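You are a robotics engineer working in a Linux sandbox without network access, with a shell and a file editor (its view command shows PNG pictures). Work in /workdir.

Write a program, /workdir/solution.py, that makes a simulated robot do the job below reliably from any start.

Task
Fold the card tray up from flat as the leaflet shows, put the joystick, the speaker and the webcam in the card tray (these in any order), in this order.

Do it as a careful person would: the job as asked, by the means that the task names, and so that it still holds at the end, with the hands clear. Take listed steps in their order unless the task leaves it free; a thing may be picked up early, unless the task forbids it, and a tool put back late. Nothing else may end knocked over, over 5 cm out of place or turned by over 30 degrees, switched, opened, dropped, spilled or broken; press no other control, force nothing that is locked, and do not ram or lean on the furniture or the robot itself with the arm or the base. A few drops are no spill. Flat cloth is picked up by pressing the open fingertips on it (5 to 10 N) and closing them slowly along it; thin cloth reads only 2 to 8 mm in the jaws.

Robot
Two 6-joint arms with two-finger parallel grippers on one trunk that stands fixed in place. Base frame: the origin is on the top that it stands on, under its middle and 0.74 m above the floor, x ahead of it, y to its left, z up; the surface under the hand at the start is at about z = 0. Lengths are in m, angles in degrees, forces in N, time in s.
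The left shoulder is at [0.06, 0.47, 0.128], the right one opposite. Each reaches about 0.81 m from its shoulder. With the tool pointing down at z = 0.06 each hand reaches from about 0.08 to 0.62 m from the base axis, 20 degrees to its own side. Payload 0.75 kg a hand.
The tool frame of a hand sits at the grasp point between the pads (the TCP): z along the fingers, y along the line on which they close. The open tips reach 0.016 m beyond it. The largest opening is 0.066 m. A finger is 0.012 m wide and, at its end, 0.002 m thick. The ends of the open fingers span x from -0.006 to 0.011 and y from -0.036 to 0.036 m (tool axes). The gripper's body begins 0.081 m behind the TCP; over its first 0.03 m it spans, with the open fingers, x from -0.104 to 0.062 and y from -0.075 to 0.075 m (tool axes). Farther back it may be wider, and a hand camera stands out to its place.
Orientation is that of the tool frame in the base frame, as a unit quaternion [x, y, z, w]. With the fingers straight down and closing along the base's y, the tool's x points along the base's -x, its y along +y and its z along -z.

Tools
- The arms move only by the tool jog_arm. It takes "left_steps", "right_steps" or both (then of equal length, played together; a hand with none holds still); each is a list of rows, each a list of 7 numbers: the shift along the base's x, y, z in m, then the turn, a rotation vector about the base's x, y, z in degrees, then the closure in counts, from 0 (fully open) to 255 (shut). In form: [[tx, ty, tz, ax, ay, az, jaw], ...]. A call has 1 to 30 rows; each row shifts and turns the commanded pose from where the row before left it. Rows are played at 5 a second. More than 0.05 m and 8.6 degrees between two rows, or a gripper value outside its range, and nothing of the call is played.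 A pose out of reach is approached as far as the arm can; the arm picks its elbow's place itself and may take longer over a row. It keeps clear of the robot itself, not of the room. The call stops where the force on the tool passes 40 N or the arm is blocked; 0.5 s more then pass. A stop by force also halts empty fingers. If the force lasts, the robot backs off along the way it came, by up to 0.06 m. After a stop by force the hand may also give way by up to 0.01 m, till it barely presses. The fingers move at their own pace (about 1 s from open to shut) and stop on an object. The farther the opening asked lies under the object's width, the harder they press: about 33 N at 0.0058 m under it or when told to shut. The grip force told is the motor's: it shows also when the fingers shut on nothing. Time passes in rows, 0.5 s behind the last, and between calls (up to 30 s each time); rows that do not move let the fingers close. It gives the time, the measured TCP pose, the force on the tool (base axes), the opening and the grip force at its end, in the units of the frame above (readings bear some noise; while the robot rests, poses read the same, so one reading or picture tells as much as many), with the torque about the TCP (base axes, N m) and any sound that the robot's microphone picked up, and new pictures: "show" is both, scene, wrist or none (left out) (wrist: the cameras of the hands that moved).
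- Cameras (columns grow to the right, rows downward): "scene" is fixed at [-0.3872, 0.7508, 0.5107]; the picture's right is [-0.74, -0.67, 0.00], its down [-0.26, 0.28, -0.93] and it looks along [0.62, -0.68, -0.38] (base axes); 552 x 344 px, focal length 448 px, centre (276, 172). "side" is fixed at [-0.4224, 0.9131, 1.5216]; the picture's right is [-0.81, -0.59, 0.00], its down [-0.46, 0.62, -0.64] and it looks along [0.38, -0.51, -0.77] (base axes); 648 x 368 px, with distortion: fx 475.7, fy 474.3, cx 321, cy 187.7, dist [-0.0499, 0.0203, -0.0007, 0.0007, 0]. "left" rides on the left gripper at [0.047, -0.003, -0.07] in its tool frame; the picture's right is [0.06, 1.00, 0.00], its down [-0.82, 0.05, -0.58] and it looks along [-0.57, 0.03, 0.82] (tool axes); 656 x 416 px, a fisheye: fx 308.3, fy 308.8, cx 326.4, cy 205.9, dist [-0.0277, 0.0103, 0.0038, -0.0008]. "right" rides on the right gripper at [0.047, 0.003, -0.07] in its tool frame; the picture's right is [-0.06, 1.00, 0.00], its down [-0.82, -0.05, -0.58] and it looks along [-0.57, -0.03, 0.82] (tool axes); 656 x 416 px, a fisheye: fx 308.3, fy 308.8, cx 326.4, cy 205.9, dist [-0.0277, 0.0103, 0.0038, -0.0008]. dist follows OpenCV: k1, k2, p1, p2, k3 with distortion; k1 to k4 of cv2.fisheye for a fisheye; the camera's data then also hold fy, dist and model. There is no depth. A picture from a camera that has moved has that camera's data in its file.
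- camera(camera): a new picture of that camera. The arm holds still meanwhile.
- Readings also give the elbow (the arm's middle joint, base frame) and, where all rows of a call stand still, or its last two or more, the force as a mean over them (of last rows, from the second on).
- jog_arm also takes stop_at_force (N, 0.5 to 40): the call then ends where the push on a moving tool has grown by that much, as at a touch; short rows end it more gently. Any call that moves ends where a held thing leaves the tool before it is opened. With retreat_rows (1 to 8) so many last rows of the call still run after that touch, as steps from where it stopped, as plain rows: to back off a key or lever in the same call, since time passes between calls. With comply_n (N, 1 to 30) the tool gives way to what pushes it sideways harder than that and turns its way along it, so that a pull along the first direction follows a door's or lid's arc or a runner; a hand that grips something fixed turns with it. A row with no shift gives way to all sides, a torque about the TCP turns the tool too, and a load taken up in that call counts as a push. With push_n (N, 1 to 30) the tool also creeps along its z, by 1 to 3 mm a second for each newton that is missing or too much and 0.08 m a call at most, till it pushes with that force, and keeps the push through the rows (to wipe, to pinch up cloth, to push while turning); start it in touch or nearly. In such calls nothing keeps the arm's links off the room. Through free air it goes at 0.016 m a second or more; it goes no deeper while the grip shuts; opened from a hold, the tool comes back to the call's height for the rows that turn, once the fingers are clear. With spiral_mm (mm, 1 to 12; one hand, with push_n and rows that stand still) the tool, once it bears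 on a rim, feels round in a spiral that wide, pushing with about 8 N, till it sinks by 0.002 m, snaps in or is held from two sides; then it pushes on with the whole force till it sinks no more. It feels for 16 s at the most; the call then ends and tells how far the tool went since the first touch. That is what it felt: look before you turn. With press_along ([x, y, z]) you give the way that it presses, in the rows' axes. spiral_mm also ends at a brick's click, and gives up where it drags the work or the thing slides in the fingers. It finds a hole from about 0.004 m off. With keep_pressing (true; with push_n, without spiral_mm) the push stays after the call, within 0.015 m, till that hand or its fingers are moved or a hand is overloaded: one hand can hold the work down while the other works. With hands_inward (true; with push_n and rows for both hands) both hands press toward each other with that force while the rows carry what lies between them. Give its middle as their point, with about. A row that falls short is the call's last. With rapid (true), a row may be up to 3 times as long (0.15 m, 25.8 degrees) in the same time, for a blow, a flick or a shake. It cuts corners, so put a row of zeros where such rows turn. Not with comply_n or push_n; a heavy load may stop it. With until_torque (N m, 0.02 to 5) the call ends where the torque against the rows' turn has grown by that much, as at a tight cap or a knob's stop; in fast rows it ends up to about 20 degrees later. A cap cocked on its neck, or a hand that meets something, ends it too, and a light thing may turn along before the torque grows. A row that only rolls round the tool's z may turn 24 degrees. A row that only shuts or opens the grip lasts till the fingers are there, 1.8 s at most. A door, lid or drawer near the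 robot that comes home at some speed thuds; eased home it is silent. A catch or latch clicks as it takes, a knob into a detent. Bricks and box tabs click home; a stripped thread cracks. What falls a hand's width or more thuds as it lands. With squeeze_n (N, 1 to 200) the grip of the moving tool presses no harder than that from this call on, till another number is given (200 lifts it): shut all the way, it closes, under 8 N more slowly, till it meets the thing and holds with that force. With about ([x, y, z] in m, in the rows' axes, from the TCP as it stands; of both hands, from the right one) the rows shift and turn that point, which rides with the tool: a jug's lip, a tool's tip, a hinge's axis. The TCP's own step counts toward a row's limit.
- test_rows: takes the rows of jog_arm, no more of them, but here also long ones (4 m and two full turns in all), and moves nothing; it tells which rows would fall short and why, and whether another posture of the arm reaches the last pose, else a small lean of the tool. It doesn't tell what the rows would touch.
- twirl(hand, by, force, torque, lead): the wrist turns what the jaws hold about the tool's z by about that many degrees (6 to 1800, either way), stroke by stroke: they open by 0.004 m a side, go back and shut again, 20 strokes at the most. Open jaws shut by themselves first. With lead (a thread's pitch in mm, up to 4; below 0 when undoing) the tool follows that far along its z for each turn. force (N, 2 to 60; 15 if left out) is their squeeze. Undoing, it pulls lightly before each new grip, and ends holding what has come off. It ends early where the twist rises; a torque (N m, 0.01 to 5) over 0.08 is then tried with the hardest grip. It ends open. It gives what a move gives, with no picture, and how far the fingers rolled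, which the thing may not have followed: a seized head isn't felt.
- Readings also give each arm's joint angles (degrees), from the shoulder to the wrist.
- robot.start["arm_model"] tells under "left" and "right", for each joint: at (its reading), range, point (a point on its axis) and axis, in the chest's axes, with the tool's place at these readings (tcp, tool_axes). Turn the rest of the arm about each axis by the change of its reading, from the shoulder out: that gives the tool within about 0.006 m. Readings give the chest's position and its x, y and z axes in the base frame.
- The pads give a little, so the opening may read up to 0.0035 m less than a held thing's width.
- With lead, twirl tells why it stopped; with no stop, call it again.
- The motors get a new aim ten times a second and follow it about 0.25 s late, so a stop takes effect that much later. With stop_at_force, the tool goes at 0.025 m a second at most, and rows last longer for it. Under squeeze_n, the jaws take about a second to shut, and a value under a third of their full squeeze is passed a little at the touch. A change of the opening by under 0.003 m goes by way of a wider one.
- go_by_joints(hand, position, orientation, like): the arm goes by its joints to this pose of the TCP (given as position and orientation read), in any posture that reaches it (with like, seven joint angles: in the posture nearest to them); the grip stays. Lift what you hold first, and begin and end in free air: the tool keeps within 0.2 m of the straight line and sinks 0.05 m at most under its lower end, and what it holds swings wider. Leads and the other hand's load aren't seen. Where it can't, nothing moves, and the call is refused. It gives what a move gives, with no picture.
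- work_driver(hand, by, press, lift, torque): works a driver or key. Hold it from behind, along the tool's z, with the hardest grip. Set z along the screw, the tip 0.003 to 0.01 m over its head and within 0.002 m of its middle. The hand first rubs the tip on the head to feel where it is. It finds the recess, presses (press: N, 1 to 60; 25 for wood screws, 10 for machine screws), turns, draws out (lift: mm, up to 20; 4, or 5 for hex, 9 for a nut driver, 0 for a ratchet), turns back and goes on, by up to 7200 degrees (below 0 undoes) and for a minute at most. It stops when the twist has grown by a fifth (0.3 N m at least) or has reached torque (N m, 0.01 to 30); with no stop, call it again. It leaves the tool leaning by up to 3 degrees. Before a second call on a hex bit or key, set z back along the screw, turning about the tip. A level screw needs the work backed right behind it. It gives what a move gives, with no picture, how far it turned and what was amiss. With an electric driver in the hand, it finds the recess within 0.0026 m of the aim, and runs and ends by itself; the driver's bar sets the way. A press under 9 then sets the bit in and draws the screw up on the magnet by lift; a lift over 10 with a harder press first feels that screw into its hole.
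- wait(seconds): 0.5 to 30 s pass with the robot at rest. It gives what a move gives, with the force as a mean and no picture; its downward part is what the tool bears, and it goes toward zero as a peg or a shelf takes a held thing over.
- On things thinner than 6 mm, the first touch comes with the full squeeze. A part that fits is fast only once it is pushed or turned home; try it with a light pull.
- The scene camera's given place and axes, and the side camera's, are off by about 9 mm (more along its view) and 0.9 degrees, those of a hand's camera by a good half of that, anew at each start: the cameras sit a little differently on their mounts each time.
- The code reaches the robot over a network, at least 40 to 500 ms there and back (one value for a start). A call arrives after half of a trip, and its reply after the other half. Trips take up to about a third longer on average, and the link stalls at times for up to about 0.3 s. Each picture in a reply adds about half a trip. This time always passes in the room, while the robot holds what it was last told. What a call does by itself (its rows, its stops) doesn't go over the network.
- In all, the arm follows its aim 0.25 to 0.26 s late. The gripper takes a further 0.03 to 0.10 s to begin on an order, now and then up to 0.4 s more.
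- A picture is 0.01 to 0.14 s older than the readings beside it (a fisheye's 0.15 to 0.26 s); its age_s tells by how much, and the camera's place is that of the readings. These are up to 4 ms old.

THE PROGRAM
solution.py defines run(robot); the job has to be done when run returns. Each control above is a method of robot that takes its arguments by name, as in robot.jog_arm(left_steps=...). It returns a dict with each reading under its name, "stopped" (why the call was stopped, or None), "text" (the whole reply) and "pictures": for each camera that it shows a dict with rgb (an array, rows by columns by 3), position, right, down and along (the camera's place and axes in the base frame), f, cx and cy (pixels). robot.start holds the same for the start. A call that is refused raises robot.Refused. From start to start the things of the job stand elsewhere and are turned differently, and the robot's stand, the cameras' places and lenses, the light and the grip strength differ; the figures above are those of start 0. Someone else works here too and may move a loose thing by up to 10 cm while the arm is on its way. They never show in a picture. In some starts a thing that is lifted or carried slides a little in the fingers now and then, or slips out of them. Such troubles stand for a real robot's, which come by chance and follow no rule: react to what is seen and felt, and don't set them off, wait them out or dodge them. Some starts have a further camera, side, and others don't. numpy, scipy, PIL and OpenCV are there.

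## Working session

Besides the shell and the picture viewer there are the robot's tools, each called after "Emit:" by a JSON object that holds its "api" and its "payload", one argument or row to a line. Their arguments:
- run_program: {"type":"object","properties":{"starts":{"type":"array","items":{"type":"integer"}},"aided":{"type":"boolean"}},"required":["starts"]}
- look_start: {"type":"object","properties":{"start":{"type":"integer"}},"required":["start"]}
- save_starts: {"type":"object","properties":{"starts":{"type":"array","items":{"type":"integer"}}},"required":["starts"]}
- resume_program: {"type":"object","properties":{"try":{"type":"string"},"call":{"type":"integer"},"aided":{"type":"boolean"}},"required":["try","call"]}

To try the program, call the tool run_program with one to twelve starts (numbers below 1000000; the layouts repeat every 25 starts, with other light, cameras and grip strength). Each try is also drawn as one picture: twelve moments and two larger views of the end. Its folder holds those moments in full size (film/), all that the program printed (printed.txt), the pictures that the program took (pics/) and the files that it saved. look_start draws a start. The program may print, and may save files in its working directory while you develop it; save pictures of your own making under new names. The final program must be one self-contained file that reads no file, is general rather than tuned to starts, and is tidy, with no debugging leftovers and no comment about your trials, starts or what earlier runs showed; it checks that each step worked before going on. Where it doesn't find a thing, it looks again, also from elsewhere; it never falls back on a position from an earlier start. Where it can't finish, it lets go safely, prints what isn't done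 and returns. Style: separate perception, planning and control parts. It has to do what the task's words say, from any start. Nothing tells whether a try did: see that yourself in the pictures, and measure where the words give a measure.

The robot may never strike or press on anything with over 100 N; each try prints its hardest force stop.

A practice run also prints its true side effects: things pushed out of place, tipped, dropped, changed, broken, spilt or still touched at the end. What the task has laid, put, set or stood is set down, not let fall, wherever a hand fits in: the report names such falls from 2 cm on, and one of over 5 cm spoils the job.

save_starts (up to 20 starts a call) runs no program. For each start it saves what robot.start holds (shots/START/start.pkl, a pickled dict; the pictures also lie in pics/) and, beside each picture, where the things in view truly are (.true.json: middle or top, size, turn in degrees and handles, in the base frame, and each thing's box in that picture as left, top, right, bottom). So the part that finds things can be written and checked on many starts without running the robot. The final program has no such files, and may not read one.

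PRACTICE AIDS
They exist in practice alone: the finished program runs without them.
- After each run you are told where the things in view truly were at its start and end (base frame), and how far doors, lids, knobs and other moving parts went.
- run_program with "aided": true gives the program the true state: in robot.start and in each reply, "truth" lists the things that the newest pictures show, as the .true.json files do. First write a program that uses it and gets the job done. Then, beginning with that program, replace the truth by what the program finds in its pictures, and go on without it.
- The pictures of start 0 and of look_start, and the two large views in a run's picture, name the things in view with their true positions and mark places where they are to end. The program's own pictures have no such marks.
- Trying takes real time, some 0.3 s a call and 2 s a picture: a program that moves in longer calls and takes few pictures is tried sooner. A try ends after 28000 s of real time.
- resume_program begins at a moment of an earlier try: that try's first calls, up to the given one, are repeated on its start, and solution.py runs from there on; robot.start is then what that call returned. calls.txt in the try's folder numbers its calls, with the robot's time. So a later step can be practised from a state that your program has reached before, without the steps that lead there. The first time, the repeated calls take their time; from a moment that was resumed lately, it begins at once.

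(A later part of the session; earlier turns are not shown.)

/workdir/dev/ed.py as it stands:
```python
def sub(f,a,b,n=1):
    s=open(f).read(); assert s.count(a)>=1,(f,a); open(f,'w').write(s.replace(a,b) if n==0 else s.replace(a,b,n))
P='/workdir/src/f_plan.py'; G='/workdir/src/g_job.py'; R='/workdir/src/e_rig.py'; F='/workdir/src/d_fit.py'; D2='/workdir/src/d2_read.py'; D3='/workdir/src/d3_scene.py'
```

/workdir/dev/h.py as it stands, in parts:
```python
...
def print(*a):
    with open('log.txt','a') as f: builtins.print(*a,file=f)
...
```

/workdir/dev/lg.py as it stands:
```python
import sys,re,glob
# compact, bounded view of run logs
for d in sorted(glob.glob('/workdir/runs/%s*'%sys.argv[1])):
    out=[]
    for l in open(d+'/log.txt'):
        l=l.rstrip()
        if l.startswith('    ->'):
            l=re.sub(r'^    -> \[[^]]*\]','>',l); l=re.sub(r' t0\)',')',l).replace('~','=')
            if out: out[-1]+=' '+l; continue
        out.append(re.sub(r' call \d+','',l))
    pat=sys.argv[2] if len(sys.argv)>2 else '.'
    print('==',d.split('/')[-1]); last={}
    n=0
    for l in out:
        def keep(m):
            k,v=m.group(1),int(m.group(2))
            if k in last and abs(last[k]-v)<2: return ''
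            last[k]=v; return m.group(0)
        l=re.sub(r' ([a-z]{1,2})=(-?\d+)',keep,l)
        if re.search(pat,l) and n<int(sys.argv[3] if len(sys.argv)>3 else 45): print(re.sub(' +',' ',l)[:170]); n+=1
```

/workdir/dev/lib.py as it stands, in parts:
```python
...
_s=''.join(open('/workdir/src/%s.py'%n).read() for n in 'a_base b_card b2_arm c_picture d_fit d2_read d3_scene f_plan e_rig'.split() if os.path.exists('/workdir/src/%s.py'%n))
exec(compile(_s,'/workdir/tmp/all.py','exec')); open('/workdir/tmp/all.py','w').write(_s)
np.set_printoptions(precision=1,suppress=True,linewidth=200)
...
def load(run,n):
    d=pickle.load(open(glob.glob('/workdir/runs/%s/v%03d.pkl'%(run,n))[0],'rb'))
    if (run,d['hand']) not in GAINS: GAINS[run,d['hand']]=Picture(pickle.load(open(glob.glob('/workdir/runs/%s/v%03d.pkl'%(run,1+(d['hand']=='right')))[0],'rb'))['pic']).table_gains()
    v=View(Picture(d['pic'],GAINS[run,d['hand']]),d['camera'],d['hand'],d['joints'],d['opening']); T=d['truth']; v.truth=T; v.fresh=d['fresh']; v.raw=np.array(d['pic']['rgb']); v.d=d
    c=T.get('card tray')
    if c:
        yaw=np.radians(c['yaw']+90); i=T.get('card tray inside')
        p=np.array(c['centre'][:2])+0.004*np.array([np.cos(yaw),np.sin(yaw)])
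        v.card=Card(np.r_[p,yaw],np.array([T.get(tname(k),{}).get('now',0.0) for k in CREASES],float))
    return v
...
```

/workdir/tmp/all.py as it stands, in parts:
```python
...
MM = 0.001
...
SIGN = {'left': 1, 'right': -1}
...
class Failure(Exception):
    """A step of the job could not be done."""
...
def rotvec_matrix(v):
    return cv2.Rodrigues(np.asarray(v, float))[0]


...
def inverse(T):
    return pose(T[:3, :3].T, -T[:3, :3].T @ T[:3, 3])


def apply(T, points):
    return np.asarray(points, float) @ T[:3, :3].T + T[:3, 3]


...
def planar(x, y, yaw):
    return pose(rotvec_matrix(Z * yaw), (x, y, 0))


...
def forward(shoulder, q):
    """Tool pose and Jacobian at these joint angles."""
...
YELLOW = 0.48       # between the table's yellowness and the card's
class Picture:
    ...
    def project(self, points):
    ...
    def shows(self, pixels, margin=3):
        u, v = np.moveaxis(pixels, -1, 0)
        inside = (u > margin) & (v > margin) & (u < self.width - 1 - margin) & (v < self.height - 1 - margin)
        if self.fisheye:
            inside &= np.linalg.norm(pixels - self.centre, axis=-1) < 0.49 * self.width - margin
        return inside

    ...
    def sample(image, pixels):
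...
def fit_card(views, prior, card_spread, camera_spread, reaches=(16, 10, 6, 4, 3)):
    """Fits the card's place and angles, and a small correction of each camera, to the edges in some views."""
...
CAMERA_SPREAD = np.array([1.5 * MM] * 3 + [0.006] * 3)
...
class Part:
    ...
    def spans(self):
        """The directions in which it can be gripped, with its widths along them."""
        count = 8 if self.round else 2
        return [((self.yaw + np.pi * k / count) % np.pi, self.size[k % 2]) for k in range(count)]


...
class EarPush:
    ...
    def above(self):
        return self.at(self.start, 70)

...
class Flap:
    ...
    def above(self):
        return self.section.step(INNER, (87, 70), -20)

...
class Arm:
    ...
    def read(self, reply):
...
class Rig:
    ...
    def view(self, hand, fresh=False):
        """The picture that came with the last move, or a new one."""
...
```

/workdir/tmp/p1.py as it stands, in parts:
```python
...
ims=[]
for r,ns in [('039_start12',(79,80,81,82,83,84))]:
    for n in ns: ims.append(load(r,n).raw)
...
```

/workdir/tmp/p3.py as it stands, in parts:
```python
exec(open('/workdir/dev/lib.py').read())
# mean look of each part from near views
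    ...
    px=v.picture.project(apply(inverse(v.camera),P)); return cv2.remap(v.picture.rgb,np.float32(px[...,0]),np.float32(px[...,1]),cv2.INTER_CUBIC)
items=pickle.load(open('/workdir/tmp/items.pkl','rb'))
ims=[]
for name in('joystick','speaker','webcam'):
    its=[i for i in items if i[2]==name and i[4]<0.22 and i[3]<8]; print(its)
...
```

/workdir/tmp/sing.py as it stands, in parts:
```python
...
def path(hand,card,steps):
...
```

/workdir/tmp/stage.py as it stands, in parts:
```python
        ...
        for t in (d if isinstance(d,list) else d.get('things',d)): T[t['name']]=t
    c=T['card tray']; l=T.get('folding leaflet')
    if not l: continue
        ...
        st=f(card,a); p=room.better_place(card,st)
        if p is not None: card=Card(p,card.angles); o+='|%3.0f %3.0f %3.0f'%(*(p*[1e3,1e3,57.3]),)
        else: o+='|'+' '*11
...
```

View /workdir/tmp/p1.png

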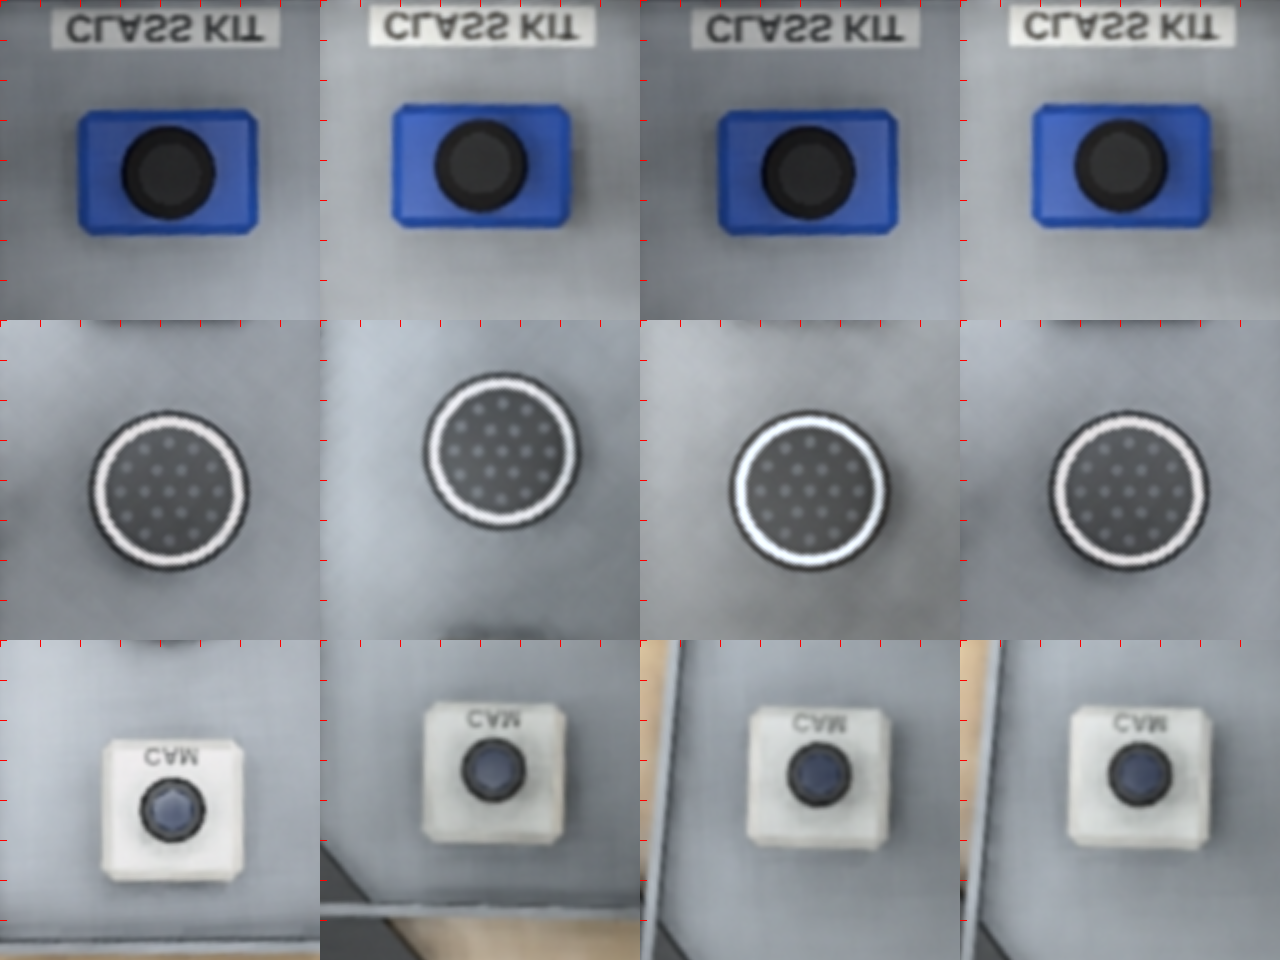

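```bash
cd /workdir && cat > src/d3_scene.py <<'E'


# ---------------------------------------------------------------------------
# Perception: the parts and the leaflet
# ---------------------------------------------------------------------------

PART_NAMES = ('joystick', 'speaker', 'webcam')
PART_TOP = 21 * MM
PART_RADIUS = 23 * MM
TABLE_WINDOW = np.array([[-0.1, -0.46], [0.48, 0.2]])     # where parts are looked for


@dataclass
class Look:
    """How a part looks from above: its outline (mm), and the shades of rings around its middle and of its ground."""
    name: str
    size: tuple
    round: bool
    channel: str
    rings: tuple        # outer radius and shade; None where the shade varies
    ground: float
    likeness: float     # the least that counts as a find

    def patterns(self):
        """For each turn of the part: the shades, and where they count."""
        ticks = np.arange(-32, 33)
        for yaw in np.radians(np.arange(0, 1 if self.round else 90 * len(set(self.size)), 7.5)):
            x, y = np.einsum('ij,jkl->ikl', rotvec_matrix(-Z * yaw)[:2, :2], np.meshgrid(ticks, ticks, indexing='ij'))
            radius = np.hypot(x, y)
            beyond = np.maximum(np.abs(x) - self.size[0] / 2, np.abs(y) - self.size[1] / 2)
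            beyond = radius - self.size[0] / 2 if self.round else beyond
            shades = np.select([beyond > 0] + [radius < r for r, _ in self.rings],
                               np.array([self.ground] + [shade for _, shade in self.rings], float))
            yield yaw, np.nan_to_num(shades), np.float32((beyond < 6) & ~np.isnan(shades))


UPRIGHT = (Look('joystick', (46, 32), False, 'blueness', ((12, None), (99, 1)), 0, 0.7),
           Look('speaker', (40, 40), True, 'paleness', ((15.7, 0), (18.5, 1), (99, 0.3)), 0.6, 0.6),
           Look('webcam', (36, 36), False, 'paleness', ((4, None), (8, 0), (11, None), (99, 1)), 0.65, 0.6))
TOPPLED = (Look('joystick', (46, 22), False, 'blueness', ((99, 1),), 0, 0.6),
           Look('speaker', (40, 40), True, 'paleness', ((99, 0),), 1, 0.8),
           Look('webcam', (36, 28), False, 'paleness', ((99, 1),), 0, 0.7))


@dataclass
class Part:
    look: Look
    centre: np.ndarray
    yaw: float
    likeness: float

    def spans(self):
        """The directions in which it can be gripped, with its widths along them."""
        count = 12 if self.look.round else 2
        return [((self.yaw + np.pi * k / count) % np.pi, self.look.size[k % 2] * MM) for k in range(count)]


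class TopView:
    """A picture as seen from straight above on a level plane, at one pixel to the millimetre."""

    def __init__(self, view, low, high, height):
        picture = view.picture
        x, y = np.meshgrid(*(np.arange(a, b, MM) for a, b in zip(low, high)), indexing='ij')
        self.points = np.dstack([x, y, np.full(x.shape, height)])
        pixels = picture.project(apply(inverse(view.camera), self.points))
        _, labels, stats, _ = cv2.connectedComponentsWithStats(np.uint8(picture.hidden))
        robot = picture.hidden & (stats[labels, cv2.CC_STAT_AREA] > 0.04 * picture.hidden.size)
        steep = np.linalg.norm(self.points - view.camera[:3, 3], axis=-1) < 1.4 * (view.camera[2, 3] - height)
        self.seen = picture.shows(pixels) & steep & (picture.sample(np.float32(robot), pixels) < 0.5)
        red, green, blue = np.moveaxis(picture.sample(picture.rgb, pixels) + 10, -1, 0)
        self.blueness = np.clip(4 * (blue - np.maximum(red, green)) / blue - 0.8, 0, 1)
        self.paleness = np.log(np.maximum(np.minimum(red, blue), 0.7 * green))
        self.yellow = picture.sample(picture.yellowness, pixels) > YELLOW

    def find(self, look):
        """The place that is most like a look."""
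        image, best = getattr(self, look.channel), Part(look, None, 0, -1)
        for yaw, shades, mask in look.patterns():
            count = mask.sum()
            pattern = (shades - (shades * mask).sum() / count) * mask
            mean, square, hit, seen = (cv2.filter2D(np.float32(values), -1, np.float32(weights)) for values, weights in (
                (image, mask / count), (image ** 2, mask / count), (image, pattern), (self.seen, mask / count)))
            likeness = hit / np.linalg.norm(pattern) / np.sqrt(count * (np.abs(square - mean ** 2) + 0.1 ** 2)) * (seen > 0.93)
            at = np.unravel_index(likeness.argmax(), likeness.shape)
            if likeness[at] > best.likeness:
                best = Part(look, self.points[at][:2], yaw, likeness[at])
        return best


def find_parts(view, looks, low=TABLE_WINDOW[0], high=TABLE_WINDOW[1]):
    """The parts that a view shows between two corners of the table, by name."""
    top = TopView(view, low, high, PART_TOP)
    return {part.look.name: part for part in map(top.find, looks) if part.likeness > part.look.likeness}
E
cat > tmp/p4.py <<'E'
exec(open('/workdir/dev/lib.py').read())
import random
items=pickle.load(open('/workdir/tmp/items.pkl','rb'))
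vs=sorted({i[:2] for i in items}); random.seed(0); random.shuffle(vs)
vs=[v for v in vs if v[0][:3] in('038','039') and v[1]<15][:30]+[v for v in vs if v[0][:3]=='039' and v[1]>68][:40]
vs+=[('039_start12',79),('039_start12',82),('039_start12',84)]
t0=time.time()
for run,n in sorted(set(vs)):
    v=load(run,n); top=TopView(v,*TABLE_WINDOW,PART_TOP); o='%-12s %3d'%(run,n)
    for look in UPRIGHT+TOPPLED:
        p=top.find(look); t=v.truth[look.name]; e=(p.centre-t['centre'][:2])*1e3
        per=180 if look.name=='joystick' else 90
        dy=(np.degrees(p.yaw)-t['yaw']+per/2)%per-per/2
        o+=' |%.2f %s'%(p.likeness,('%3.0f %3.0f %3.0f'%(*e,0 if look.round else dy) if np.linalg.norm(e)<20 else '   ---     ') if look in UPRIGHT else ' ' if np.linalg.norm(e)<20 else 'x')
    print(o)
print((time.time()-t0)/len(vs))
E
python3 tmp/p4.py
```

```text
038_start0    12 |0.21    ---      |0.72 -13  -3   0 |0.84 -13  -4  -2 |0.18   |0.54   |0.42 x
038_start0    14 |0.80  -8  -2  -2 |0.52 -15  -1   0 |0.79 -14  -3  -2 |0.61   |0.70 x |0.52 x
038_start1    11 |0.80   1  -2  -4 |0.57   5  -5   0 |0.82   5  -4  -4 |0.60   |0.68 x |0.46 x
038_start1    14 |0.88   3   0  -4 |0.70   4  -1   0 |0.43   2  -4  26 |0.51   |0.67 x |0.51 x
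038_start11   11 |0.81   6   2   2 |0.53   2  -1   0 |0.81   3  -1   2 |0.61   |0.67 x |0.50 x
038_start11   12 |0.11    ---      |0.47    ---      |0.84   3   1   2 |0.09 x |0.55 x |0.47 x
038_start11   13 |0.88   5   0   2 |0.81   4  -1   0 |0.87   5   0   2 |0.50   |0.64 x |0.45 x
038_start11   14 |0.74   8   1  -6 |0.46  -2   0   0 |0.36    ---      |0.66   |0.61 x |0.57 x
038_start12   12 |0.86   4  -2  -2 |0.64   3   0   0 |0.87   4   0  -2 |0.53   |0.66 x |0.46 x
038_start12   13 |0.89   3  -2  -2 |0.52    ---      |0.27    ---      |0.49   |0.66 x |0.59 x
038_start12   14 |0.79   6   0  -2 |0.45    ---      |0.73   2   0  -2 |0.61   |0.67 x |0.50 x
038_start17   12 |0.86  -7   1  -1 |0.83  -5   1   0 |0.72  -6   2  -1 |0.53   |0.68 x |0.42 x
038_start17   13 |0.79 -13   3  -1 |0.48  -5   1   0 |0.83  -6   2  -1 |0.64   |0.67   |0.58 x
038_start17   14 |0.87  -4   1  -1 |0.58  -5  -1   0 |0.83  -7   0  -1 |0.50   |0.68 x |0.49 x
038_start7    11 |0.44   5  10  26 |0.67   2  -1   0 |0.78   3  -1  -4 |0.53   |0.52   |0.52 x
038_start7    13 |0.86   1   1   4 |0.68   3   0   0 |0.25    ---      |0.51   |0.66 x |0.57 x
038_start7    14 |0.78   6   2  -4 |0.48   0   0   0 |0.33    ---      |0.60   |0.69 x |0.55 x
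039_start1    11 |0.79   1   0  -4 |0.57   6  -2   0 |0.82   5  -2  -4 |0.61   |0.68 x |0.48 x
039_start1    13 |0.76  -2   0  -4 |0.47   7  -2   0 |0.54   6  -5  26 |0.66   |0.64   |0.58 x
039_start1    14 |0.88   4  -1  -4 |0.70   5  -2   0 |0.47   3  -4  34 |0.51   |0.67 x |0.51 x
039_start1    69 |0.00    ---      |0.42    ---      |0.32    ---      |0.00 x |0.46 x |0.50 x
039_start12   11 |0.85   4  -1  -2 |0.73   3  -2   0 |0.84   4  -2  -2 |0.54   |0.69 x |0.48 x
039_start12   12 |0.86   4  -2  -2 |0.66   2   0   0 |0.86   3   0  -2 |0.53   |0.66 x |0.46 x
039_start12   13 |0.88   3  -2  -2 |0.52    ---      |0.29    ---      |0.49   |0.67 x |0.58 x
039_start12   70 |0.11    ---      |0.47    ---      |0.33    ---      |0.11 x |0.46 x |0.60 x
039_start12   71 |0.10    ---      |0.47    ---      |0.32    ---      |0.11 x |0.47 x |0.58 x
039_start12   72 |0.86   5   0  -2 |0.71   4  -2   0 |0.84   5  -2  -2 |0.53   |0.68 x |0.51 x
039_start12   73 |0.00    ---      |0.29    ---      |0.84   3  -2  -2 |0.00 x |0.38 x |0.47 x
039_start12   75 |0.00    ---      |0.48    ---      |0.32    ---      |0.00 x |0.47 x |0.50 x
039_start12   76 |0.00    ---      |0.47    ---      |0.32    ---      |0.00 x |0.48 x |0.51 x
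039_start12   77 |0.85   4  -1  -2 |0.74   3  -2   0 |0.73   3  -1  -2 |0.53   |0.69 x |0.51 x
039_start12   78 |0.52   8   3  12 |0.76   3  -1   0 |0.25    ---      |0.51   |0.64 x |0.46 x
039_start12   79 |0.00    ---      |0.49    ---      |0.34    ---      |0.00 x |0.49 x |0.47 x
039_start12   80 |0.86   4   0  -2 |0.51    ---      |0.74   3   0  -2 |0.53   |0.69 x |0.54 x
039_start12   81 |0.88   3   0  -2 |0.53    ---      |0.22    ---      |0.48   |0.67 x |0.48 x
039_start12   82 |0.38  -4 -10  82 |0.48    ---      |0.32    ---      |0.52   |0.47 x |0.56 x
039_start12   84 |0.37   4 -10 -84 |0.48    ---      |0.32    ---      |0.50   |0.49 x |0.48 x
039_start15   11 |0.37    ---      |0.40    ---      |0.32    ---      |0.50 x |0.48 x |0.55 x
039_start15   12 |0.81   4   8  -4 |0.68   7   4   0 |0.77   7   2  -4 |0.54   |0.68 x |0.65 x
039_start15   13 |0.78   0   9  -4 |0.45    ---      |0.85   8   1   3 |0.63   |0.66 x |0.55 x
039_start15   14 |0.81   7  10  -4 |0.55    ---      |0.85   5   2   3 |0.53 x |0.65 x |0.58 x
039_start15   74 |0.34    ---      |0.44    ---      |0.35    ---      |0.42 x |0.53 x |0.58 x
039_start15   75 |0.78   4   7  -4 |0.78   8   5   0 |0.30    ---      |0.52   |0.70 x |0.50 x
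039_start15   79 |0.31    ---      |0.45    ---      |0.34    ---      |0.40 x |0.49   |0.56 x
039_start15   80 |0.59  -1   3   3 |0.48    ---      |0.81   8   3  -4 |0.52   |0.58 x |0.47 x
039_start15   84 |0.30    ---      |0.44    ---      |0.34    ---      |0.35 x |0.49 x |0.55 x
039_start15   85 |0.20    ---      |0.31    ---      |0.83   7   4  -0 |0.21   |0.39 x |0.45 x
039_start15   89 |0.32    ---      |0.45    ---      |0.35    ---      |0.42 x |0.49 x |0.57 x
039_start15   90 |0.25    ---      |0.32    ---      |0.84   7   4  -0 |0.25   |0.39 x |0.45 x
039_start15   94 |0.34    ---      |0.44    ---      |0.37    ---      |0.44 x |0.50   |0.56 x
039_start15   95 |0.27    ---      |0.31    ---      |0.83   7   4  -0 |0.25   |0.38 x |0.45 x
039_start15   99 |0.34    ---      |0.44    ---      |0.35    ---      |0.43 x |0.49 x |0.56 x
039_start15  100 |0.27    ---      |0.32    ---      |0.84   7   4  -0 |0.26   |0.40 x |0.45 x
039_start17   12 |0.86  -4   1  -1 |0.83  -2   1   0 |0.73  -4   2  -1 |0.53   |0.69 x |0.41 x
039_start17   13 |0.78  -9   5  -1 |0.48  -1   2   0 |0.84  -3   3  -1 |0.65   |0.66   |0.58 x
039_start17   14 |0.87  -2   1  -1 |0.60  -3  -1   0 |0.84  -4   0  -1 |0.51   |0.67 x |0.48 x
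039_start17   91 |0.00    ---      |0.42    ---      |0.23    ---      |0.00 x |0.47 x |0.45 x
039_start17   92 |0.00    ---      |0.41    ---      |0.25    ---      |0.00 x |0.47 x |0.48 x
039_start17   93 |0.82  -6   4  -1 |0.60  -3   0   0 |0.75  -4   0  -1 |0.59   |0.69 x |0.53 x
039_start17   94 |0.20    ---      |0.33    ---      |0.81  -4   3  -1 |0.24 x |0.37 x |0.48 x
039_start17   96 |0.00    ---      |0.45    ---      |0.35    ---      |0.00 x |0.46 x |0.45 x
039_start17   97 |0.00    ---      |0.41    ---      |0.28    ---      |0.00 x |0.47 x |0.46 x
039_start17   98 |0.83  -6   4  -1 |0.58  -3   0   0 |0.71  -3   3  -6 |0.58   |0.70 x |0.50 x
039_start17   99 |0.83  -4   4  -1 |0.78  -2   3   0 |0.28    ---      |0.54   |0.70 x |0.48 x
039_start17  101 |0.82  -6   3  -1 |0.47    ---      |0.72  -2   3  -4 |0.59   |0.70 x |0.51 x
039_start17  102 |0.88  -1   1  -1 |0.55    ---      |0.31    ---      |0.47   |0.69 x |0.47 x
8.196971370213067
```

```bash
cd /workdir && python3 - <<'E'
exec(open('dev/ed.py').read())
s=open(D3).read()
a=s.index('    def patterns(self)'); b=s.index('@dataclass\nclass Part')
s=s[:a]+'''    def patterns(self, pitch):
        """For each turn of the part: its shades on a grid, and where they count."""
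        ticks = np.arange(-(32 // pitch), 32 // pitch + 1) * pitch
        for yaw in np.radians(np.arange(0, 1 if self.round else 90 * len(set(self.size)), 7.5)):
            x, y = np.einsum('ij,jkl->ikl', rotvec_matrix(-Z * yaw)[:2, :2], np.meshgrid(ticks, ticks, indexing='ij'))
            radius = np.hypot(x, y)
            beyond = np.maximum(np.abs(x) - self.size[0] / 2, np.abs(y) - self.size[1] / 2)
            beyond = radius - self.size[0] / 2 if self.round else beyond
            shades = np.select([beyond > 0] + [radius < r for r, _ in self.rings],
                               np.array([self.ground] + [shade for _, shade in self.rings], float))
            yield yaw, np.nan_to_num(shades), np.float32((beyond < 6) & ~np.isnan(shades))


UPRIGHT = (Look('joystick', (46, 32), False, 'blueness', ((12, None), (99, 1)), 0, 0.7),
           Look('speaker', (40, 40), True, 'paleness', ((14.7, 0), (16, 0.4), (18.5, 1), (99, 0.5)), None, 0.6),
           Look('webcam', (36, 36), False, 'paleness', ((4, None), (8, 0), (11, None), (99, 1)), 0.65, 0.6))
TOPPLED = (Look('joystick', (46, 22), False, 'blueness', ((99, 1),), 0, 0.6),
           Look('speaker', (40, 40), True, 'paleness', ((99, 0),), 1, 0.8),
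           Look('webcam', (36, 28), False, 'paleness', ((99, 1),), 0, 0.7))


'''+s[b:]
a=s.index('class TopView')
s=s[:a]+'''class TopView:
    """What a camera sees below itself, laid out on a level plane as if from straight above."""

    def __init__(self, view, height=PART_TOP):
        picture, eye = view.picture, view.camera[:3, 3]
        self.pitch = max(1.0, (eye[2] - height) / 0.22)
        ticks = np.arange(-0.85, 0.85, self.pitch * MM / (eye[2] - height)) * (eye[2] - height)
        x, y = np.meshgrid(eye[0] + ticks, eye[1] + ticks, indexing='ij')
        self.points = np.dstack([x, y, np.full(x.shape, height)])
        pixels = picture.project(apply(inverse(view.camera), self.points))
        _, labels, stats, _ = cv2.connectedComponentsWithStats(np.uint8(picture.hidden))
        robot = picture.hidden & (stats[labels, cv2.CC_STAT_AREA] > 0.04 * picture.hidden.size)
        self.seen = picture.shows(pixels) & (picture.sample(np.float32(robot), pixels) < 0.5)
        red, green, blue = np.moveaxis(picture.sample(picture.rgb, pixels) + 10, -1, 0)
        self.blueness = np.clip(4 * (blue - np.maximum(red, green)) / blue - 0.8, 0, 1)
        self.paleness = np.log(np.maximum(np.minimum(red, blue), 0.7 * green))
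        self.yellow = picture.sample(picture.yellowness, pixels) > YELLOW

    def find(self, look):
        """The place that is most like a look."""
        image, best = getattr(self, look.channel), Part(look, None, 0, -1)
        in_full = cv2.distanceTransform(np.uint8(np.pad(self.seen, 1)), cv2.DIST_L2, 3)[1:-1, 1:-1] * self.pitch > 19
        for yaw, shades, mask in look.patterns(self.pitch):
            weights = mask / mask.sum()
            pattern = (shades - (shades * weights).sum()) * weights
            mean, square, hit = (cv2.filter2D(np.float32(values), -1, np.float32(kernel))
                                 for values, kernel in ((image, weights), (image ** 2, weights), (image, pattern)))
            likeness = in_full * hit / np.sqrt((pattern * shades).sum() * (np.abs(square - mean ** 2) + 0.1 ** 2))
            at = np.unravel_index(likeness.argmax(), likeness.shape)
            if likeness[at] > best.likeness:
                best = Part(look, self.points[at][:2], yaw, likeness[at])
        return best

    def parts(self, looks):
        return {part.look.name: part for part in map(self.find, looks) if part.likeness > part.look.likeness}
'''
s=s.replace("TABLE_WINDOW = np.array([[-0.1, -0.46], [0.48, 0.2]])     # where parts are looked for\n","")
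open(D3,'w').write(s)
E
sed -i 's/TopView(v,\*TABLE_WINDOW,PART_TOP)/TopView(v)/; s/for look in UPRIGHT+TOPPLED/for look in UPRIGHT/' tmp/p4.py; python3 tmp/p4.py
```

```text
038_start0    12 |0.35    ---      |0.84 -13  -2   0 |0.82 -12  -3  -2
038_start0    14 |0.80  -9  -1  -2 |0.85 -15  -2   0 |0.78 -14  -3  -2
038_start1    11 |0.80   1  -2  -4 |0.86   5  -6   0 |0.80   4  -4  -4
038_start1    14 |0.88   3  -0  -4 |0.83   3  -1   0 |0.38    ---     
038_start11   11 |0.81   7   2   2 |0.78   2  -1   0 |0.82   3  -1   2
038_start11   12 |0.38    ---      |0.52    ---      |0.83   2   1   2
038_start11   13 |0.86   4  -1   2 |0.84   5  -0   0 |0.87   5  -0   2
038_start11   14 |0.36  19   3 -28 |0.84  -1  -1   0 |0.36    ---     
038_start12   12 |0.85   4  -2  -2 |0.81   2   1   0 |0.87   3   0  -2
038_start12   13 |0.90   3  -2  -2 |0.55    ---      |0.27    ---     
038_start12   14 |0.78   6  -1  -2 |0.55    ---      |0.73   2  -0  -2
038_start17   12 |0.86  -7   2  -1 |0.89  -4   1   0 |0.73  -6   2  -1
038_start17   13 |0.79 -13   3  -1 |0.82  -4   1   0 |0.83  -6   2  -1
038_start17   14 |0.86  -4   2  -1 |0.84  -6  -1   0 |0.83  -7   0  -1
038_start7    11 |0.43   5  10  26 |0.84   3  -1   0 |0.76   2  -1  -4
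038_start7    13 |0.85  -0   1   4 |0.83   4  -0   0 |0.25    ---     
038_start7    14 |0.77   5   3  -4 |0.87   0   0   0 |0.33    ---     
039_start1    11 |0.79   1   0  -4 |0.82   5  -3   0 |0.81   5  -3  -4
039_start1    13 |0.77  -2   0   4 |0.83   7  -2   0 |0.46   8  -6  34
039_start1    14 |0.88   4  -1  -4 |0.84   5  -2   0 |0.40    ---     
039_start1    69 |0.00    ---      |0.46    ---      |0.31    ---     
039_start12   11 |0.86   4  -1  -2 |0.85   3  -2   0 |0.84   4  -2   5
039_start12   12 |0.85   4  -2  -2 |0.82   2   1   0 |0.87   4   0   5
039_start12   13 |0.89   3  -2  -2 |0.56    ---      |0.29    ---     
039_start12   70 |0.11    ---      |0.53    ---      |0.33    ---     
039_start12   71 |0.11    ---      |0.52    ---      |0.32    ---     
039_start12   72 |0.86   4  -0  -2 |0.80   3  -2   0 |0.83   5  -2  -2
039_start12   73 |0.00    ---      |0.40    ---      |0.84   4  -2  -2
039_start12   75 |0.00    ---      |0.53    ---      |0.32    ---     
039_start12   76 |0.00    ---      |0.53    ---      |0.32    ---     
039_start12   77 |0.85   4  -0  -2 |0.79   3  -3   0 |0.73   4  -2   5
039_start12   78 |0.70   4   1  -2 |0.77   3  -0   0 |0.25    ---     
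039_start12   79 |0.00    ---      |0.70   4  -0   0 |0.34    ---     
039_start12   80 |0.86   4   0  -2 |0.72   3   0   0 |0.74   4  -0  -2
039_start12   81 |0.90   3  -0  -2 |0.55    ---      |0.26    ---     
039_start12   82 |0.22    ---      |0.68   4   0   0 |0.32    ---     
039_start12   84 |0.23    ---      |0.70   4  -0   0 |0.32    ---     
039_start15   11 |0.40    ---      |0.44    ---      |0.26    ---     
039_start15   12 |0.87   4   8   3 |0.84   8   4   0 |0.76   7   3  -4
039_start15   13 |0.77  -1   8   3 |0.79   9   3   0 |0.83   8   0   3
039_start15   14 |0.85   6  10   3 |0.83   6   3   0 |0.84   5   2   3
039_start15   74 |0.39    ---      |0.50    ---      |0.31    ---     
039_start15   75 |0.78   4   7  -4 |0.77   8   5   0 |0.37   8   8 -20
039_start15   79 |0.38    ---      |0.72  -1   6   0 |0.34    ---     
039_start15   80 |0.74  -1   7  -4 |0.46    ---      |0.81   8   2   3
039_start15   84 |0.37    ---      |0.68  -1   6   0 |0.30    ---     
039_start15   85 |0.41    ---      |0.35    ---      |0.83   6   4  -0
039_start15   89 |0.38    ---      |0.71  -2   6   0 |0.30    ---     
039_start15   90 |0.39    ---      |0.34    ---      |0.84   7   4  -0
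039_start15   94 |0.40    ---      |0.68  -1   6   0 |0.33    ---     
039_start15   95 |0.41    ---      |0.34    ---      |0.83   6   4  -0
039_start15   99 |0.38    ---      |0.69  -1   5   0 |0.31    ---     
039_start15  100 |0.40    ---      |0.34    ---      |0.84   7   4  -0
039_start17   12 |0.86  -4   2  -1 |0.90  -2   1   0 |0.74  -3   2  -1
039_start17   13 |0.77  -8   6  -1 |0.83  -1   2   0 |0.84  -2   3  -1
039_start17   14 |0.86  -2   2  -1 |0.80  -4  -0   0 |0.83  -5   0  -1
039_start17   91 |0.00    ---      |0.50    ---      |0.25    ---     
039_start17   92 |0.00    ---      |0.51    ---      |0.27    ---     
039_start17   93 |0.82  -5   3  -1 |0.87  -2   0   0 |0.76  -4  -0  -1
039_start17   94 |0.32    ---      |0.34    ---      |0.81  -3   3  -1
039_start17   96 |0.00    ---      |0.51    ---      |0.37    ---     
039_start17   97 |0.00    ---      |0.52    ---      |0.36    ---     
039_start17   98 |0.81  -7   4  -1 |0.83  -3  -1   0 |0.72  -3   3   2
039_start17   99 |0.83  -4   4  -1 |0.79  -2   2   0 |0.28    ---     
039_start17  101 |0.82  -6   4  -1 |0.73  -2   4   0 |0.72  -3   3   3
039_start17  102 |0.88  -2   1  -1 |0.58    ---      |0.27    ---     
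1.3174880262631088
```

```bash
cd /workdir && python3 - <<'E'
exec(open('dev/ed.py').read())
sub(D3,"""    channel: str
""","""    level: float        # the height of what is seen of it
    channel: str
""")
s=open(D3).read(); a=s.index('UPRIGHT = ('); b=s.index('@dataclass\nclass Part')
s=s[:a]+'''UPRIGHT = (Look('joystick', (46, 32), False, 12, 'blueness', ((12, None), (99, 1)), 0, 0.62),
           Look('speaker', (40, 40), True, 23, 'paleness', ((14.7, 0), (16, 0.4), (18.5, 1), (99, 0.5)), None, 0.62),
           Look('webcam', (36, 36), False, 21, 'paleness', ((4, None), (8, 0), (11, None), (99, 1)), 0.65, 0.58))
TOPPLED = (Look('joystick', (46, 22), False, 16, 'blueness', ((99, 1),), 0, 0.6),
           Look('speaker', (40, 40), True, 14, 'paleness', ((99, 0),), 1, 0.8),
           Look('webcam', (36, 28), False, 18, 'paleness', ((99, 1),), 0, 0.72))


'''+s[b:]
open(D3,'w').write(s)
sub(D3,"        picture, eye = view.picture, view.camera[:3, 3]\n","        picture, eye = view.picture, view.camera[:3, 3]\n        self.eye = eye\n")
sub(D3,"np.log(np.maximum(np.minimum(red, blue), 0.7 * green))","np.log(np.maximum(np.minimum(red, blue), 0.7 * green)) - 0.5 * self.blueness")
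sub(D3,"""                best = Part(look, self.points[at][:2], yaw, likeness[at])
""","""                ray = self.points[at] - self.eye
                best = Part(look, (self.eye + ray * (look.level * MM - self.eye[2]) / ray[2])[:2], yaw, likeness[at])
""")
open(D3,'a').write('''

def find_leaflet(views, card):
    """The frame of the line behind the card at which the table ends in the white foot of the leaflet."""
    probes = np.array([[(x, y, z) for y in range(-260, 261, 15)] for x, z in ((-9, 0), (-4, 0), (3, 4), (6, 8))]) * MM
    places = np.array([(x, card.place[1], yaw) for x in card.place[0] + np.arange(0.1, 0.3, 0.002)
                       for yaw in np.radians(np.arange(-24, 25, 1.5))])
    points = np.array([apply(planar(*place), probes) for place in places]).reshape(len(places), -1, 3)
    votes = np.zeros(len(places))
    for view in views:
        picture = view.picture
        pixels = picture.project(apply(inverse(view.camera), points))
        lit = picture.shows(pixels) & (picture.sample(picture.brightness, pixels) > 90)
        yellowness = np.where(lit, picture.sample(picture.yellowness, pixels), 1).reshape(len(places), 4, -1)
        table, foot = yellowness[:, :2], yellowness[:, 2:]
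        votes += ((table.max(axis=1) < YELLOW) & (foot.max(axis=1) < np.minimum(0.13, table.min(axis=1) - 0.08))).sum(axis=1)
    if votes.max() < 10:
        raise Failure('the leaflet is not in sight')
    return planar(*places[votes >= 0.95 * votes.max()].mean(axis=0))
''')
E
cat > tmp/l1.py <<'E'
exec(open('/workdir/dev/lib.py').read().replace("exec(compile(_s","_s=_s.replace('    if votes.max() < 10','    VOTES.append(votes.max())\\n    if votes.max() < 10');VOTES=[];exec(compile(_s"))
seen=set()
for d in sorted(glob.glob('/workdir/runs/0[23]*'))[::-1]:
    run=d.split('/')[-1]; s=run.split('start')[1]
    if s in seen or not os.path.exists(d+'/v012.pkl'): continue
    try:
        vs=[load(run,n) for n in range(1,11)]; cal={}
        for n in range(11,30):
            D=pickle.load(open(d+'/v%03d.pkl'%n,'rb')); cal[D['hand']]=D
            if len(cal)==2: break
        for v in vs: D=cal[v.hand]; v.camera=forward(np.array([.06,.47*SIGN[v.hand],.128]),v.joints+D['offsets'])[0]@D['mount']
        l=vs[-1].truth['folding leaflet']
    except Exception as e: continue
    seen.add(s); ly=np.radians(l['yaw']+90); T=planar(*(np.array(l['centre'][:2])-np.array([np.cos(ly),np.sin(ly)])*0.0965),ly)
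    card=fit_card(vs[:2],vs[0].card,np.r_[.02,.02,.1,np.full(12,1e-3)],CAMERA_SPREAD,(40,25,16,8,4,3)).card
    t0=time.time(); L=find_leaflet(vs,card); E=inverse(T)@L
    print(run,'votes',VOTES[-1],'dx %.1f dyaw %.1f'%(E[0,3]*1e3,np.degrees(np.arctan2(E[1,0],E[0,0]))),'card dx %.1f'%((card.place[0]-vs[0].card.place[0])*1e3),'gap %.0f'%((L[0,3]-card.place[0])*1e3),'%.1fs'%(time.time()-t0))
E
python3 tmp/l1.py
```

```text
039_start17 votes 187.0 dx 0.6 dyaw -0.0 card dx -6.1 gap 175 1.2s
039_start15 votes 174.0 dx 0.9 dyaw 1.6 card dx -5.1 gap 182 0.9s
039_start12 votes 172.0 dx 5.9 dyaw -0.4 card dx 0.7 gap 142 1.0s
039_start1 votes 172.0 dx 10.9 dyaw -0.0 card dx 0.7 gap 161 0.9s
038_start7 votes 153.0 dx 7.1 dyaw -1.0 card dx -1.4 gap 151 1.0s
038_start11 votes 190.0 dx 7.6 dyaw 1.0 card dx 0.7 gap 132 0.9s
038_start0 votes 188.0 dx -7.0 dyaw -1.5 card dx -14.9 gap 183 1.0s
037_start22 votes 196.0 dx 3.2 dyaw -0.5 card dx -3.3 gap 126 1.2s
022_start5 votes 163.0 dx 6.1 dyaw -0.5 card dx 0.0 gap 162 1.3s
```

```bash
cd /workdir && sed -i 's/((-9, 0), (-4, 0), (3, 4), (6, 8))/((-5, 0), (0, 0), (7, 4), (10, 8))/' src/d3_scene.py && python3 dev/lg.py 039 '^(?! +\d)' 60 | cut -c1-175
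```

```text
== 039_start1
> (155 28 1 y14)
44 slide [160. 70. 0.] v17 > (156 65 1 y9)
56 slide [160. 70. 0.] v19 > (157 72 1 y8)
66 slide [160. 70. 0.] v21 > (158 70 1 y8)
77 raise_wall back 0 v23 > (158 70 1 y6) b=16
112 fold_wall back 0 v27 > (157 71 1 y6) b=85
144 slide [225. 70. -2.] v30 > (219 70 1 y-2)
160 raise_wall front 0 v32 > (220 69 1 y-1) f=18
195 fold_wall front 0 v36 > (220 68 1 y-2) f=89 lf=-13 rf=-13
226 raise_flap right 0 v39 > (221 69 1 y-2) ri=20
254 raise_flap left 0 v42 > (222 69 1 y-2) li=19
280 slide [220. 70. 0.] v45 > (215 69 1 y0)
296 fold_ears left 0 v47
 >> stopped in row 25 (left hand): the held thing left the tool; the commanded pose is now the > (252 101 1 y-5) f=87 lf=-7 li=16
341 slide [220. 100. 0.] v50 > (216 101 1 y1)
359 fold_ears left 1 v52 > (250 127 1 y-5)
402 slide [225. 120. 0.] v55 > (218 118 1 y1)
419 fold_ears left 2 v57 > (241 86 1 y-10)
462 slide [220. 80. 0.] v60 > (215 78 1 y1)
479 fold_ears left 3 v62 > (239 72 1 y-9)
522 slide [220. 70. 0.] v65 > (214 70 1 y1)
537 fold_ears left 4 v67 > (240 81 1 y-8)
FAILED could not fold the ears (left)
== 039_start12
> (182 60 1 y3)
41 raise_wall back 0 v17 > (179 61 1 y0) b=12
72 fold_wall back 0 v21 > (178 61 1 y0) b=87 lb=-9 rb=-9
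101 slide [225. 60. -2.] v24 > (223 60 1 y-1)
117 raise_wall front 0 v26 > (223 60 1 y-1) f=18
148 fold_wall front 0 v30 > (224 60 1 y-1) f=91 lf=-23 rf=-23
177 slide [225. 80. 0.] v33 > (220 77 1 y1)
192 raise_flap right 0 v35 > (222 80 1 y1) ri=16
217 raise_flap left 0 v38 > (222 82 1 y1) li=18
243 fold_ears left 0 v41 > (221 81 1 y1) f=85 b=80 lf=83 lb=84
284 slide [210. 120. 0.] v44 > (209 118 1 y0) b=87
299 fold_ears right 0 v46 > (208 119 1 y1) b=80 rf=86 rb=85
340 stand_flap right 0 v49 > (208 119 1 y1) ro=44 ri=18
366 crease_flap right 0 v52 > (205 125 1 y1) ro=38 rt=38 ri=13
396 tuck_flap right 0 v55
 >> heard: click, click
452 stand_flap left 0 v59
478 crease_flap left 0 v62 > (205 118 1 y1) lo=36 lt=46 li=13
508 tuck_flap left 0 v65
 >> heard: click, click
folded 550.1 {'right', 'left'}
550 slide [170. 20. 0.] v69
571 move_part 3 0 v73
packing: right hand out of reach, approached as far as the arm can: row 16 (row 16: the arm would meet the other arm; short by 0.02 m and 5.0 degrees) > (165 22 1 y0)
604 move_part 2 1 v78 > jo(116 -257 20 y-65) sp(165 -28 12 y-46) we(169 55 16 y-5)
631 move_part 1 2 v81 > jo(196 11 26 y-89 t24) sp(168 -28 12 y-45) we(173 56 16 y-4) > (168 21 1 y0)
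packed 657.2
== 039_start15
> (137 -43 1 y-3)
39 slide [150. 70. 0.] v17 > (155 65 1 y-3)
51 raise_wall back 0 v19 > (156 64 1 y-5) b=13
78 fold_wall back 0 v23 > (155 65 1 y-5) b=86 lb=-8 rb=-8
106 slide [225. 20. 0.] v26 > (229 19 1 y-2)
121 raise_wall front 0 v28 > (230 18 1 y-2) f=18
150 fold_wall front 0 v32 > (230 18 1 y-2) f=90 lf=-20 rf=-20
178 raise_flap right 0 v35 > (230 18 1 y-2) ri=20
200 raise_flap left 0 v38 > (231 19 1 y-2) li=19
224 slide [210. 60. 0.] v41 > (215 57 1 y-2)
237 fold_ears left 0 v43 > (215 57 1 y-2) f=86 b=80 lf=85 lb=85
276 slide [210. 120. 0.] v46 > (216 114 1 y-2) b=87
291 fold_ears right 0 v48 > (216 115 1 y-2) f=84 b=80 rf=86 rb=85
330 stand_flap right 0 v51 > (215 116 1 y-2) ro=42 ri=22
356 crease_flap right 0 v54 > (218 120 1 y-3) ro=33 rt=46 ri=13
381 tuck_flap right 0 v57
 >> heard: click, click
436 stand_flap left 0 v61
461 crease_flap left 0 v64 > (220 110 1 y-6) lo=36 lt=44 li=15
487 tuck_flap left 0 v67
 >> heard: click, click
folded 525.5 {'left', 'right'}
526 slide [210. 10. 0.] v71
546 move_part 3 0 v75
packing: right hand out of reach, approached as far as the arm can: row 21 (row 21: the arm would meet the other arm; short by 0.016 m and 2.0 degrees) > (214 8 1 y-2)
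579 move_part 2 1 v80
packing: right hand out of reach, approached as far as the arm can: row 5 (row 5: the arm would meet the robot's body; short by 0.013 m and 0.0 degrees) > (214 8 1 y-2)
597 move_part 2 1 v85
packing: right hand out of reach, approached as far as the arm can: row 5 (row 5: the arm would meet the robot's body; short by 0.014 m and 0.0 degrees) > (214 8 1 y-2)
616 move_part 2 1 v90
packing: right hand out of reach, approached as far as the arm can: row 5 (row 5: the arm would meet the robot's body; short by 0.013 m and 0.0 degrees) > (214 8 1 y-2)
635 move_part 2 1 v95
packing: right hand out of reach, approached as far as the arm can: row 5 (row 5: the arm would meet the robot's body; short by 0.014 m and 0.0 degrees) > (214 8 1 y-2)
654 move_part 2 1 v100
packing: right hand out of reach, approached as far as the arm can: row 5 (row 5: the arm would meet the robot's body; short by 0.014 m and 0.0 degrees) > (214 8 1 y-2)
line 1664, in run line 1737, in run line 1573, in pack <run_path>.Failure: not all of the parts are in the tray [] (214 8 1 y-2 t0) f~88
== 039_start17
> (129 107 1 y2)
40 raise_wall back 0 v17 > (127 109 1 y2)
57 slide [135. 120. 0.] v21 > (139 116 1 y2)
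67 raise_wall back 1 v23 > (135 116 1 y1) b=16
97 fold_wall back 0 v27 > (135 116 1 y1) b=20
126 fold_wall back 1 v30 > (134 116 1 y1) b=85
155 slide [185. 150. -4.] v33 > (188 148 1 y-4)
170 raise_wall front 0 v35 > (188 148 1 y-3)
190 raise_wall front 1 v39 > (187 148 1 y-3)
209 raise_wall front 2 v43 > (190 147 1 y-3) f=19
240 fold_wall front 0 v47 > (190 146 1 y-3) f=88 lf=-13 rf=-13
268 slide [120. 130. 0.] v50 > (127 127 1 y0)
283 raise_flap right 0 v52 > (127 130 1 y0) ri=19
308 raise_flap left 0 v55 > (128 129 1 y0) li=17
334 slide [185. 110. 2.] v58 > (190 103 1 y3) rf=-11
349 fold_ears left 0 v60 > (190 103 1 y3) f=83 b=79 lf=84 lb=84
388 fold_ears right 0 v63 > (189 104 1 y3) b=77 rf=86 rb=86
428 slide [160. 140. 0.] v66 > (165 135 1 y1) b=85
443 stand_flap right 0 v68 > (165 136 1 y1) ro=41
469 crease_flap right 0 v71 > (172 136 1 y-1) rt=38 ri=15
496 tuck_flap right 0 v74
 >> heard: click, click
552 slide [195. 110. 0.] v78 > (199 104 1 y0) b=89
567 stand_flap left 0 v80
593 crease_flap left 0 v83 > (198 103 1 y0) lo=40 lt=40 li=14
622 tuck_flap left 0 v86
 >> heard: click, click
folded 661.4 {'left', 'right'}
661 slide [170. 20. 0.] v90
682 move_part 3 0 v94
packing: right hand out of reach, approached as far as the arm can: row 18 (row 18: the arm would meet the other arm; short by 0.016 m and 1.0 degrees) > (172 16 1 y0)
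714 move_part 2 1 v99 > jo(289 -290 20 y76) sp(171 -35 12 y44) we(170 53 16 y87)
741 move_part 1 2 v102 > jo(143 11 18 y89) sp(168 -35 12 y44) we(168 53 16 y87) > (168 15 1 y-1)
packed 765.5
```

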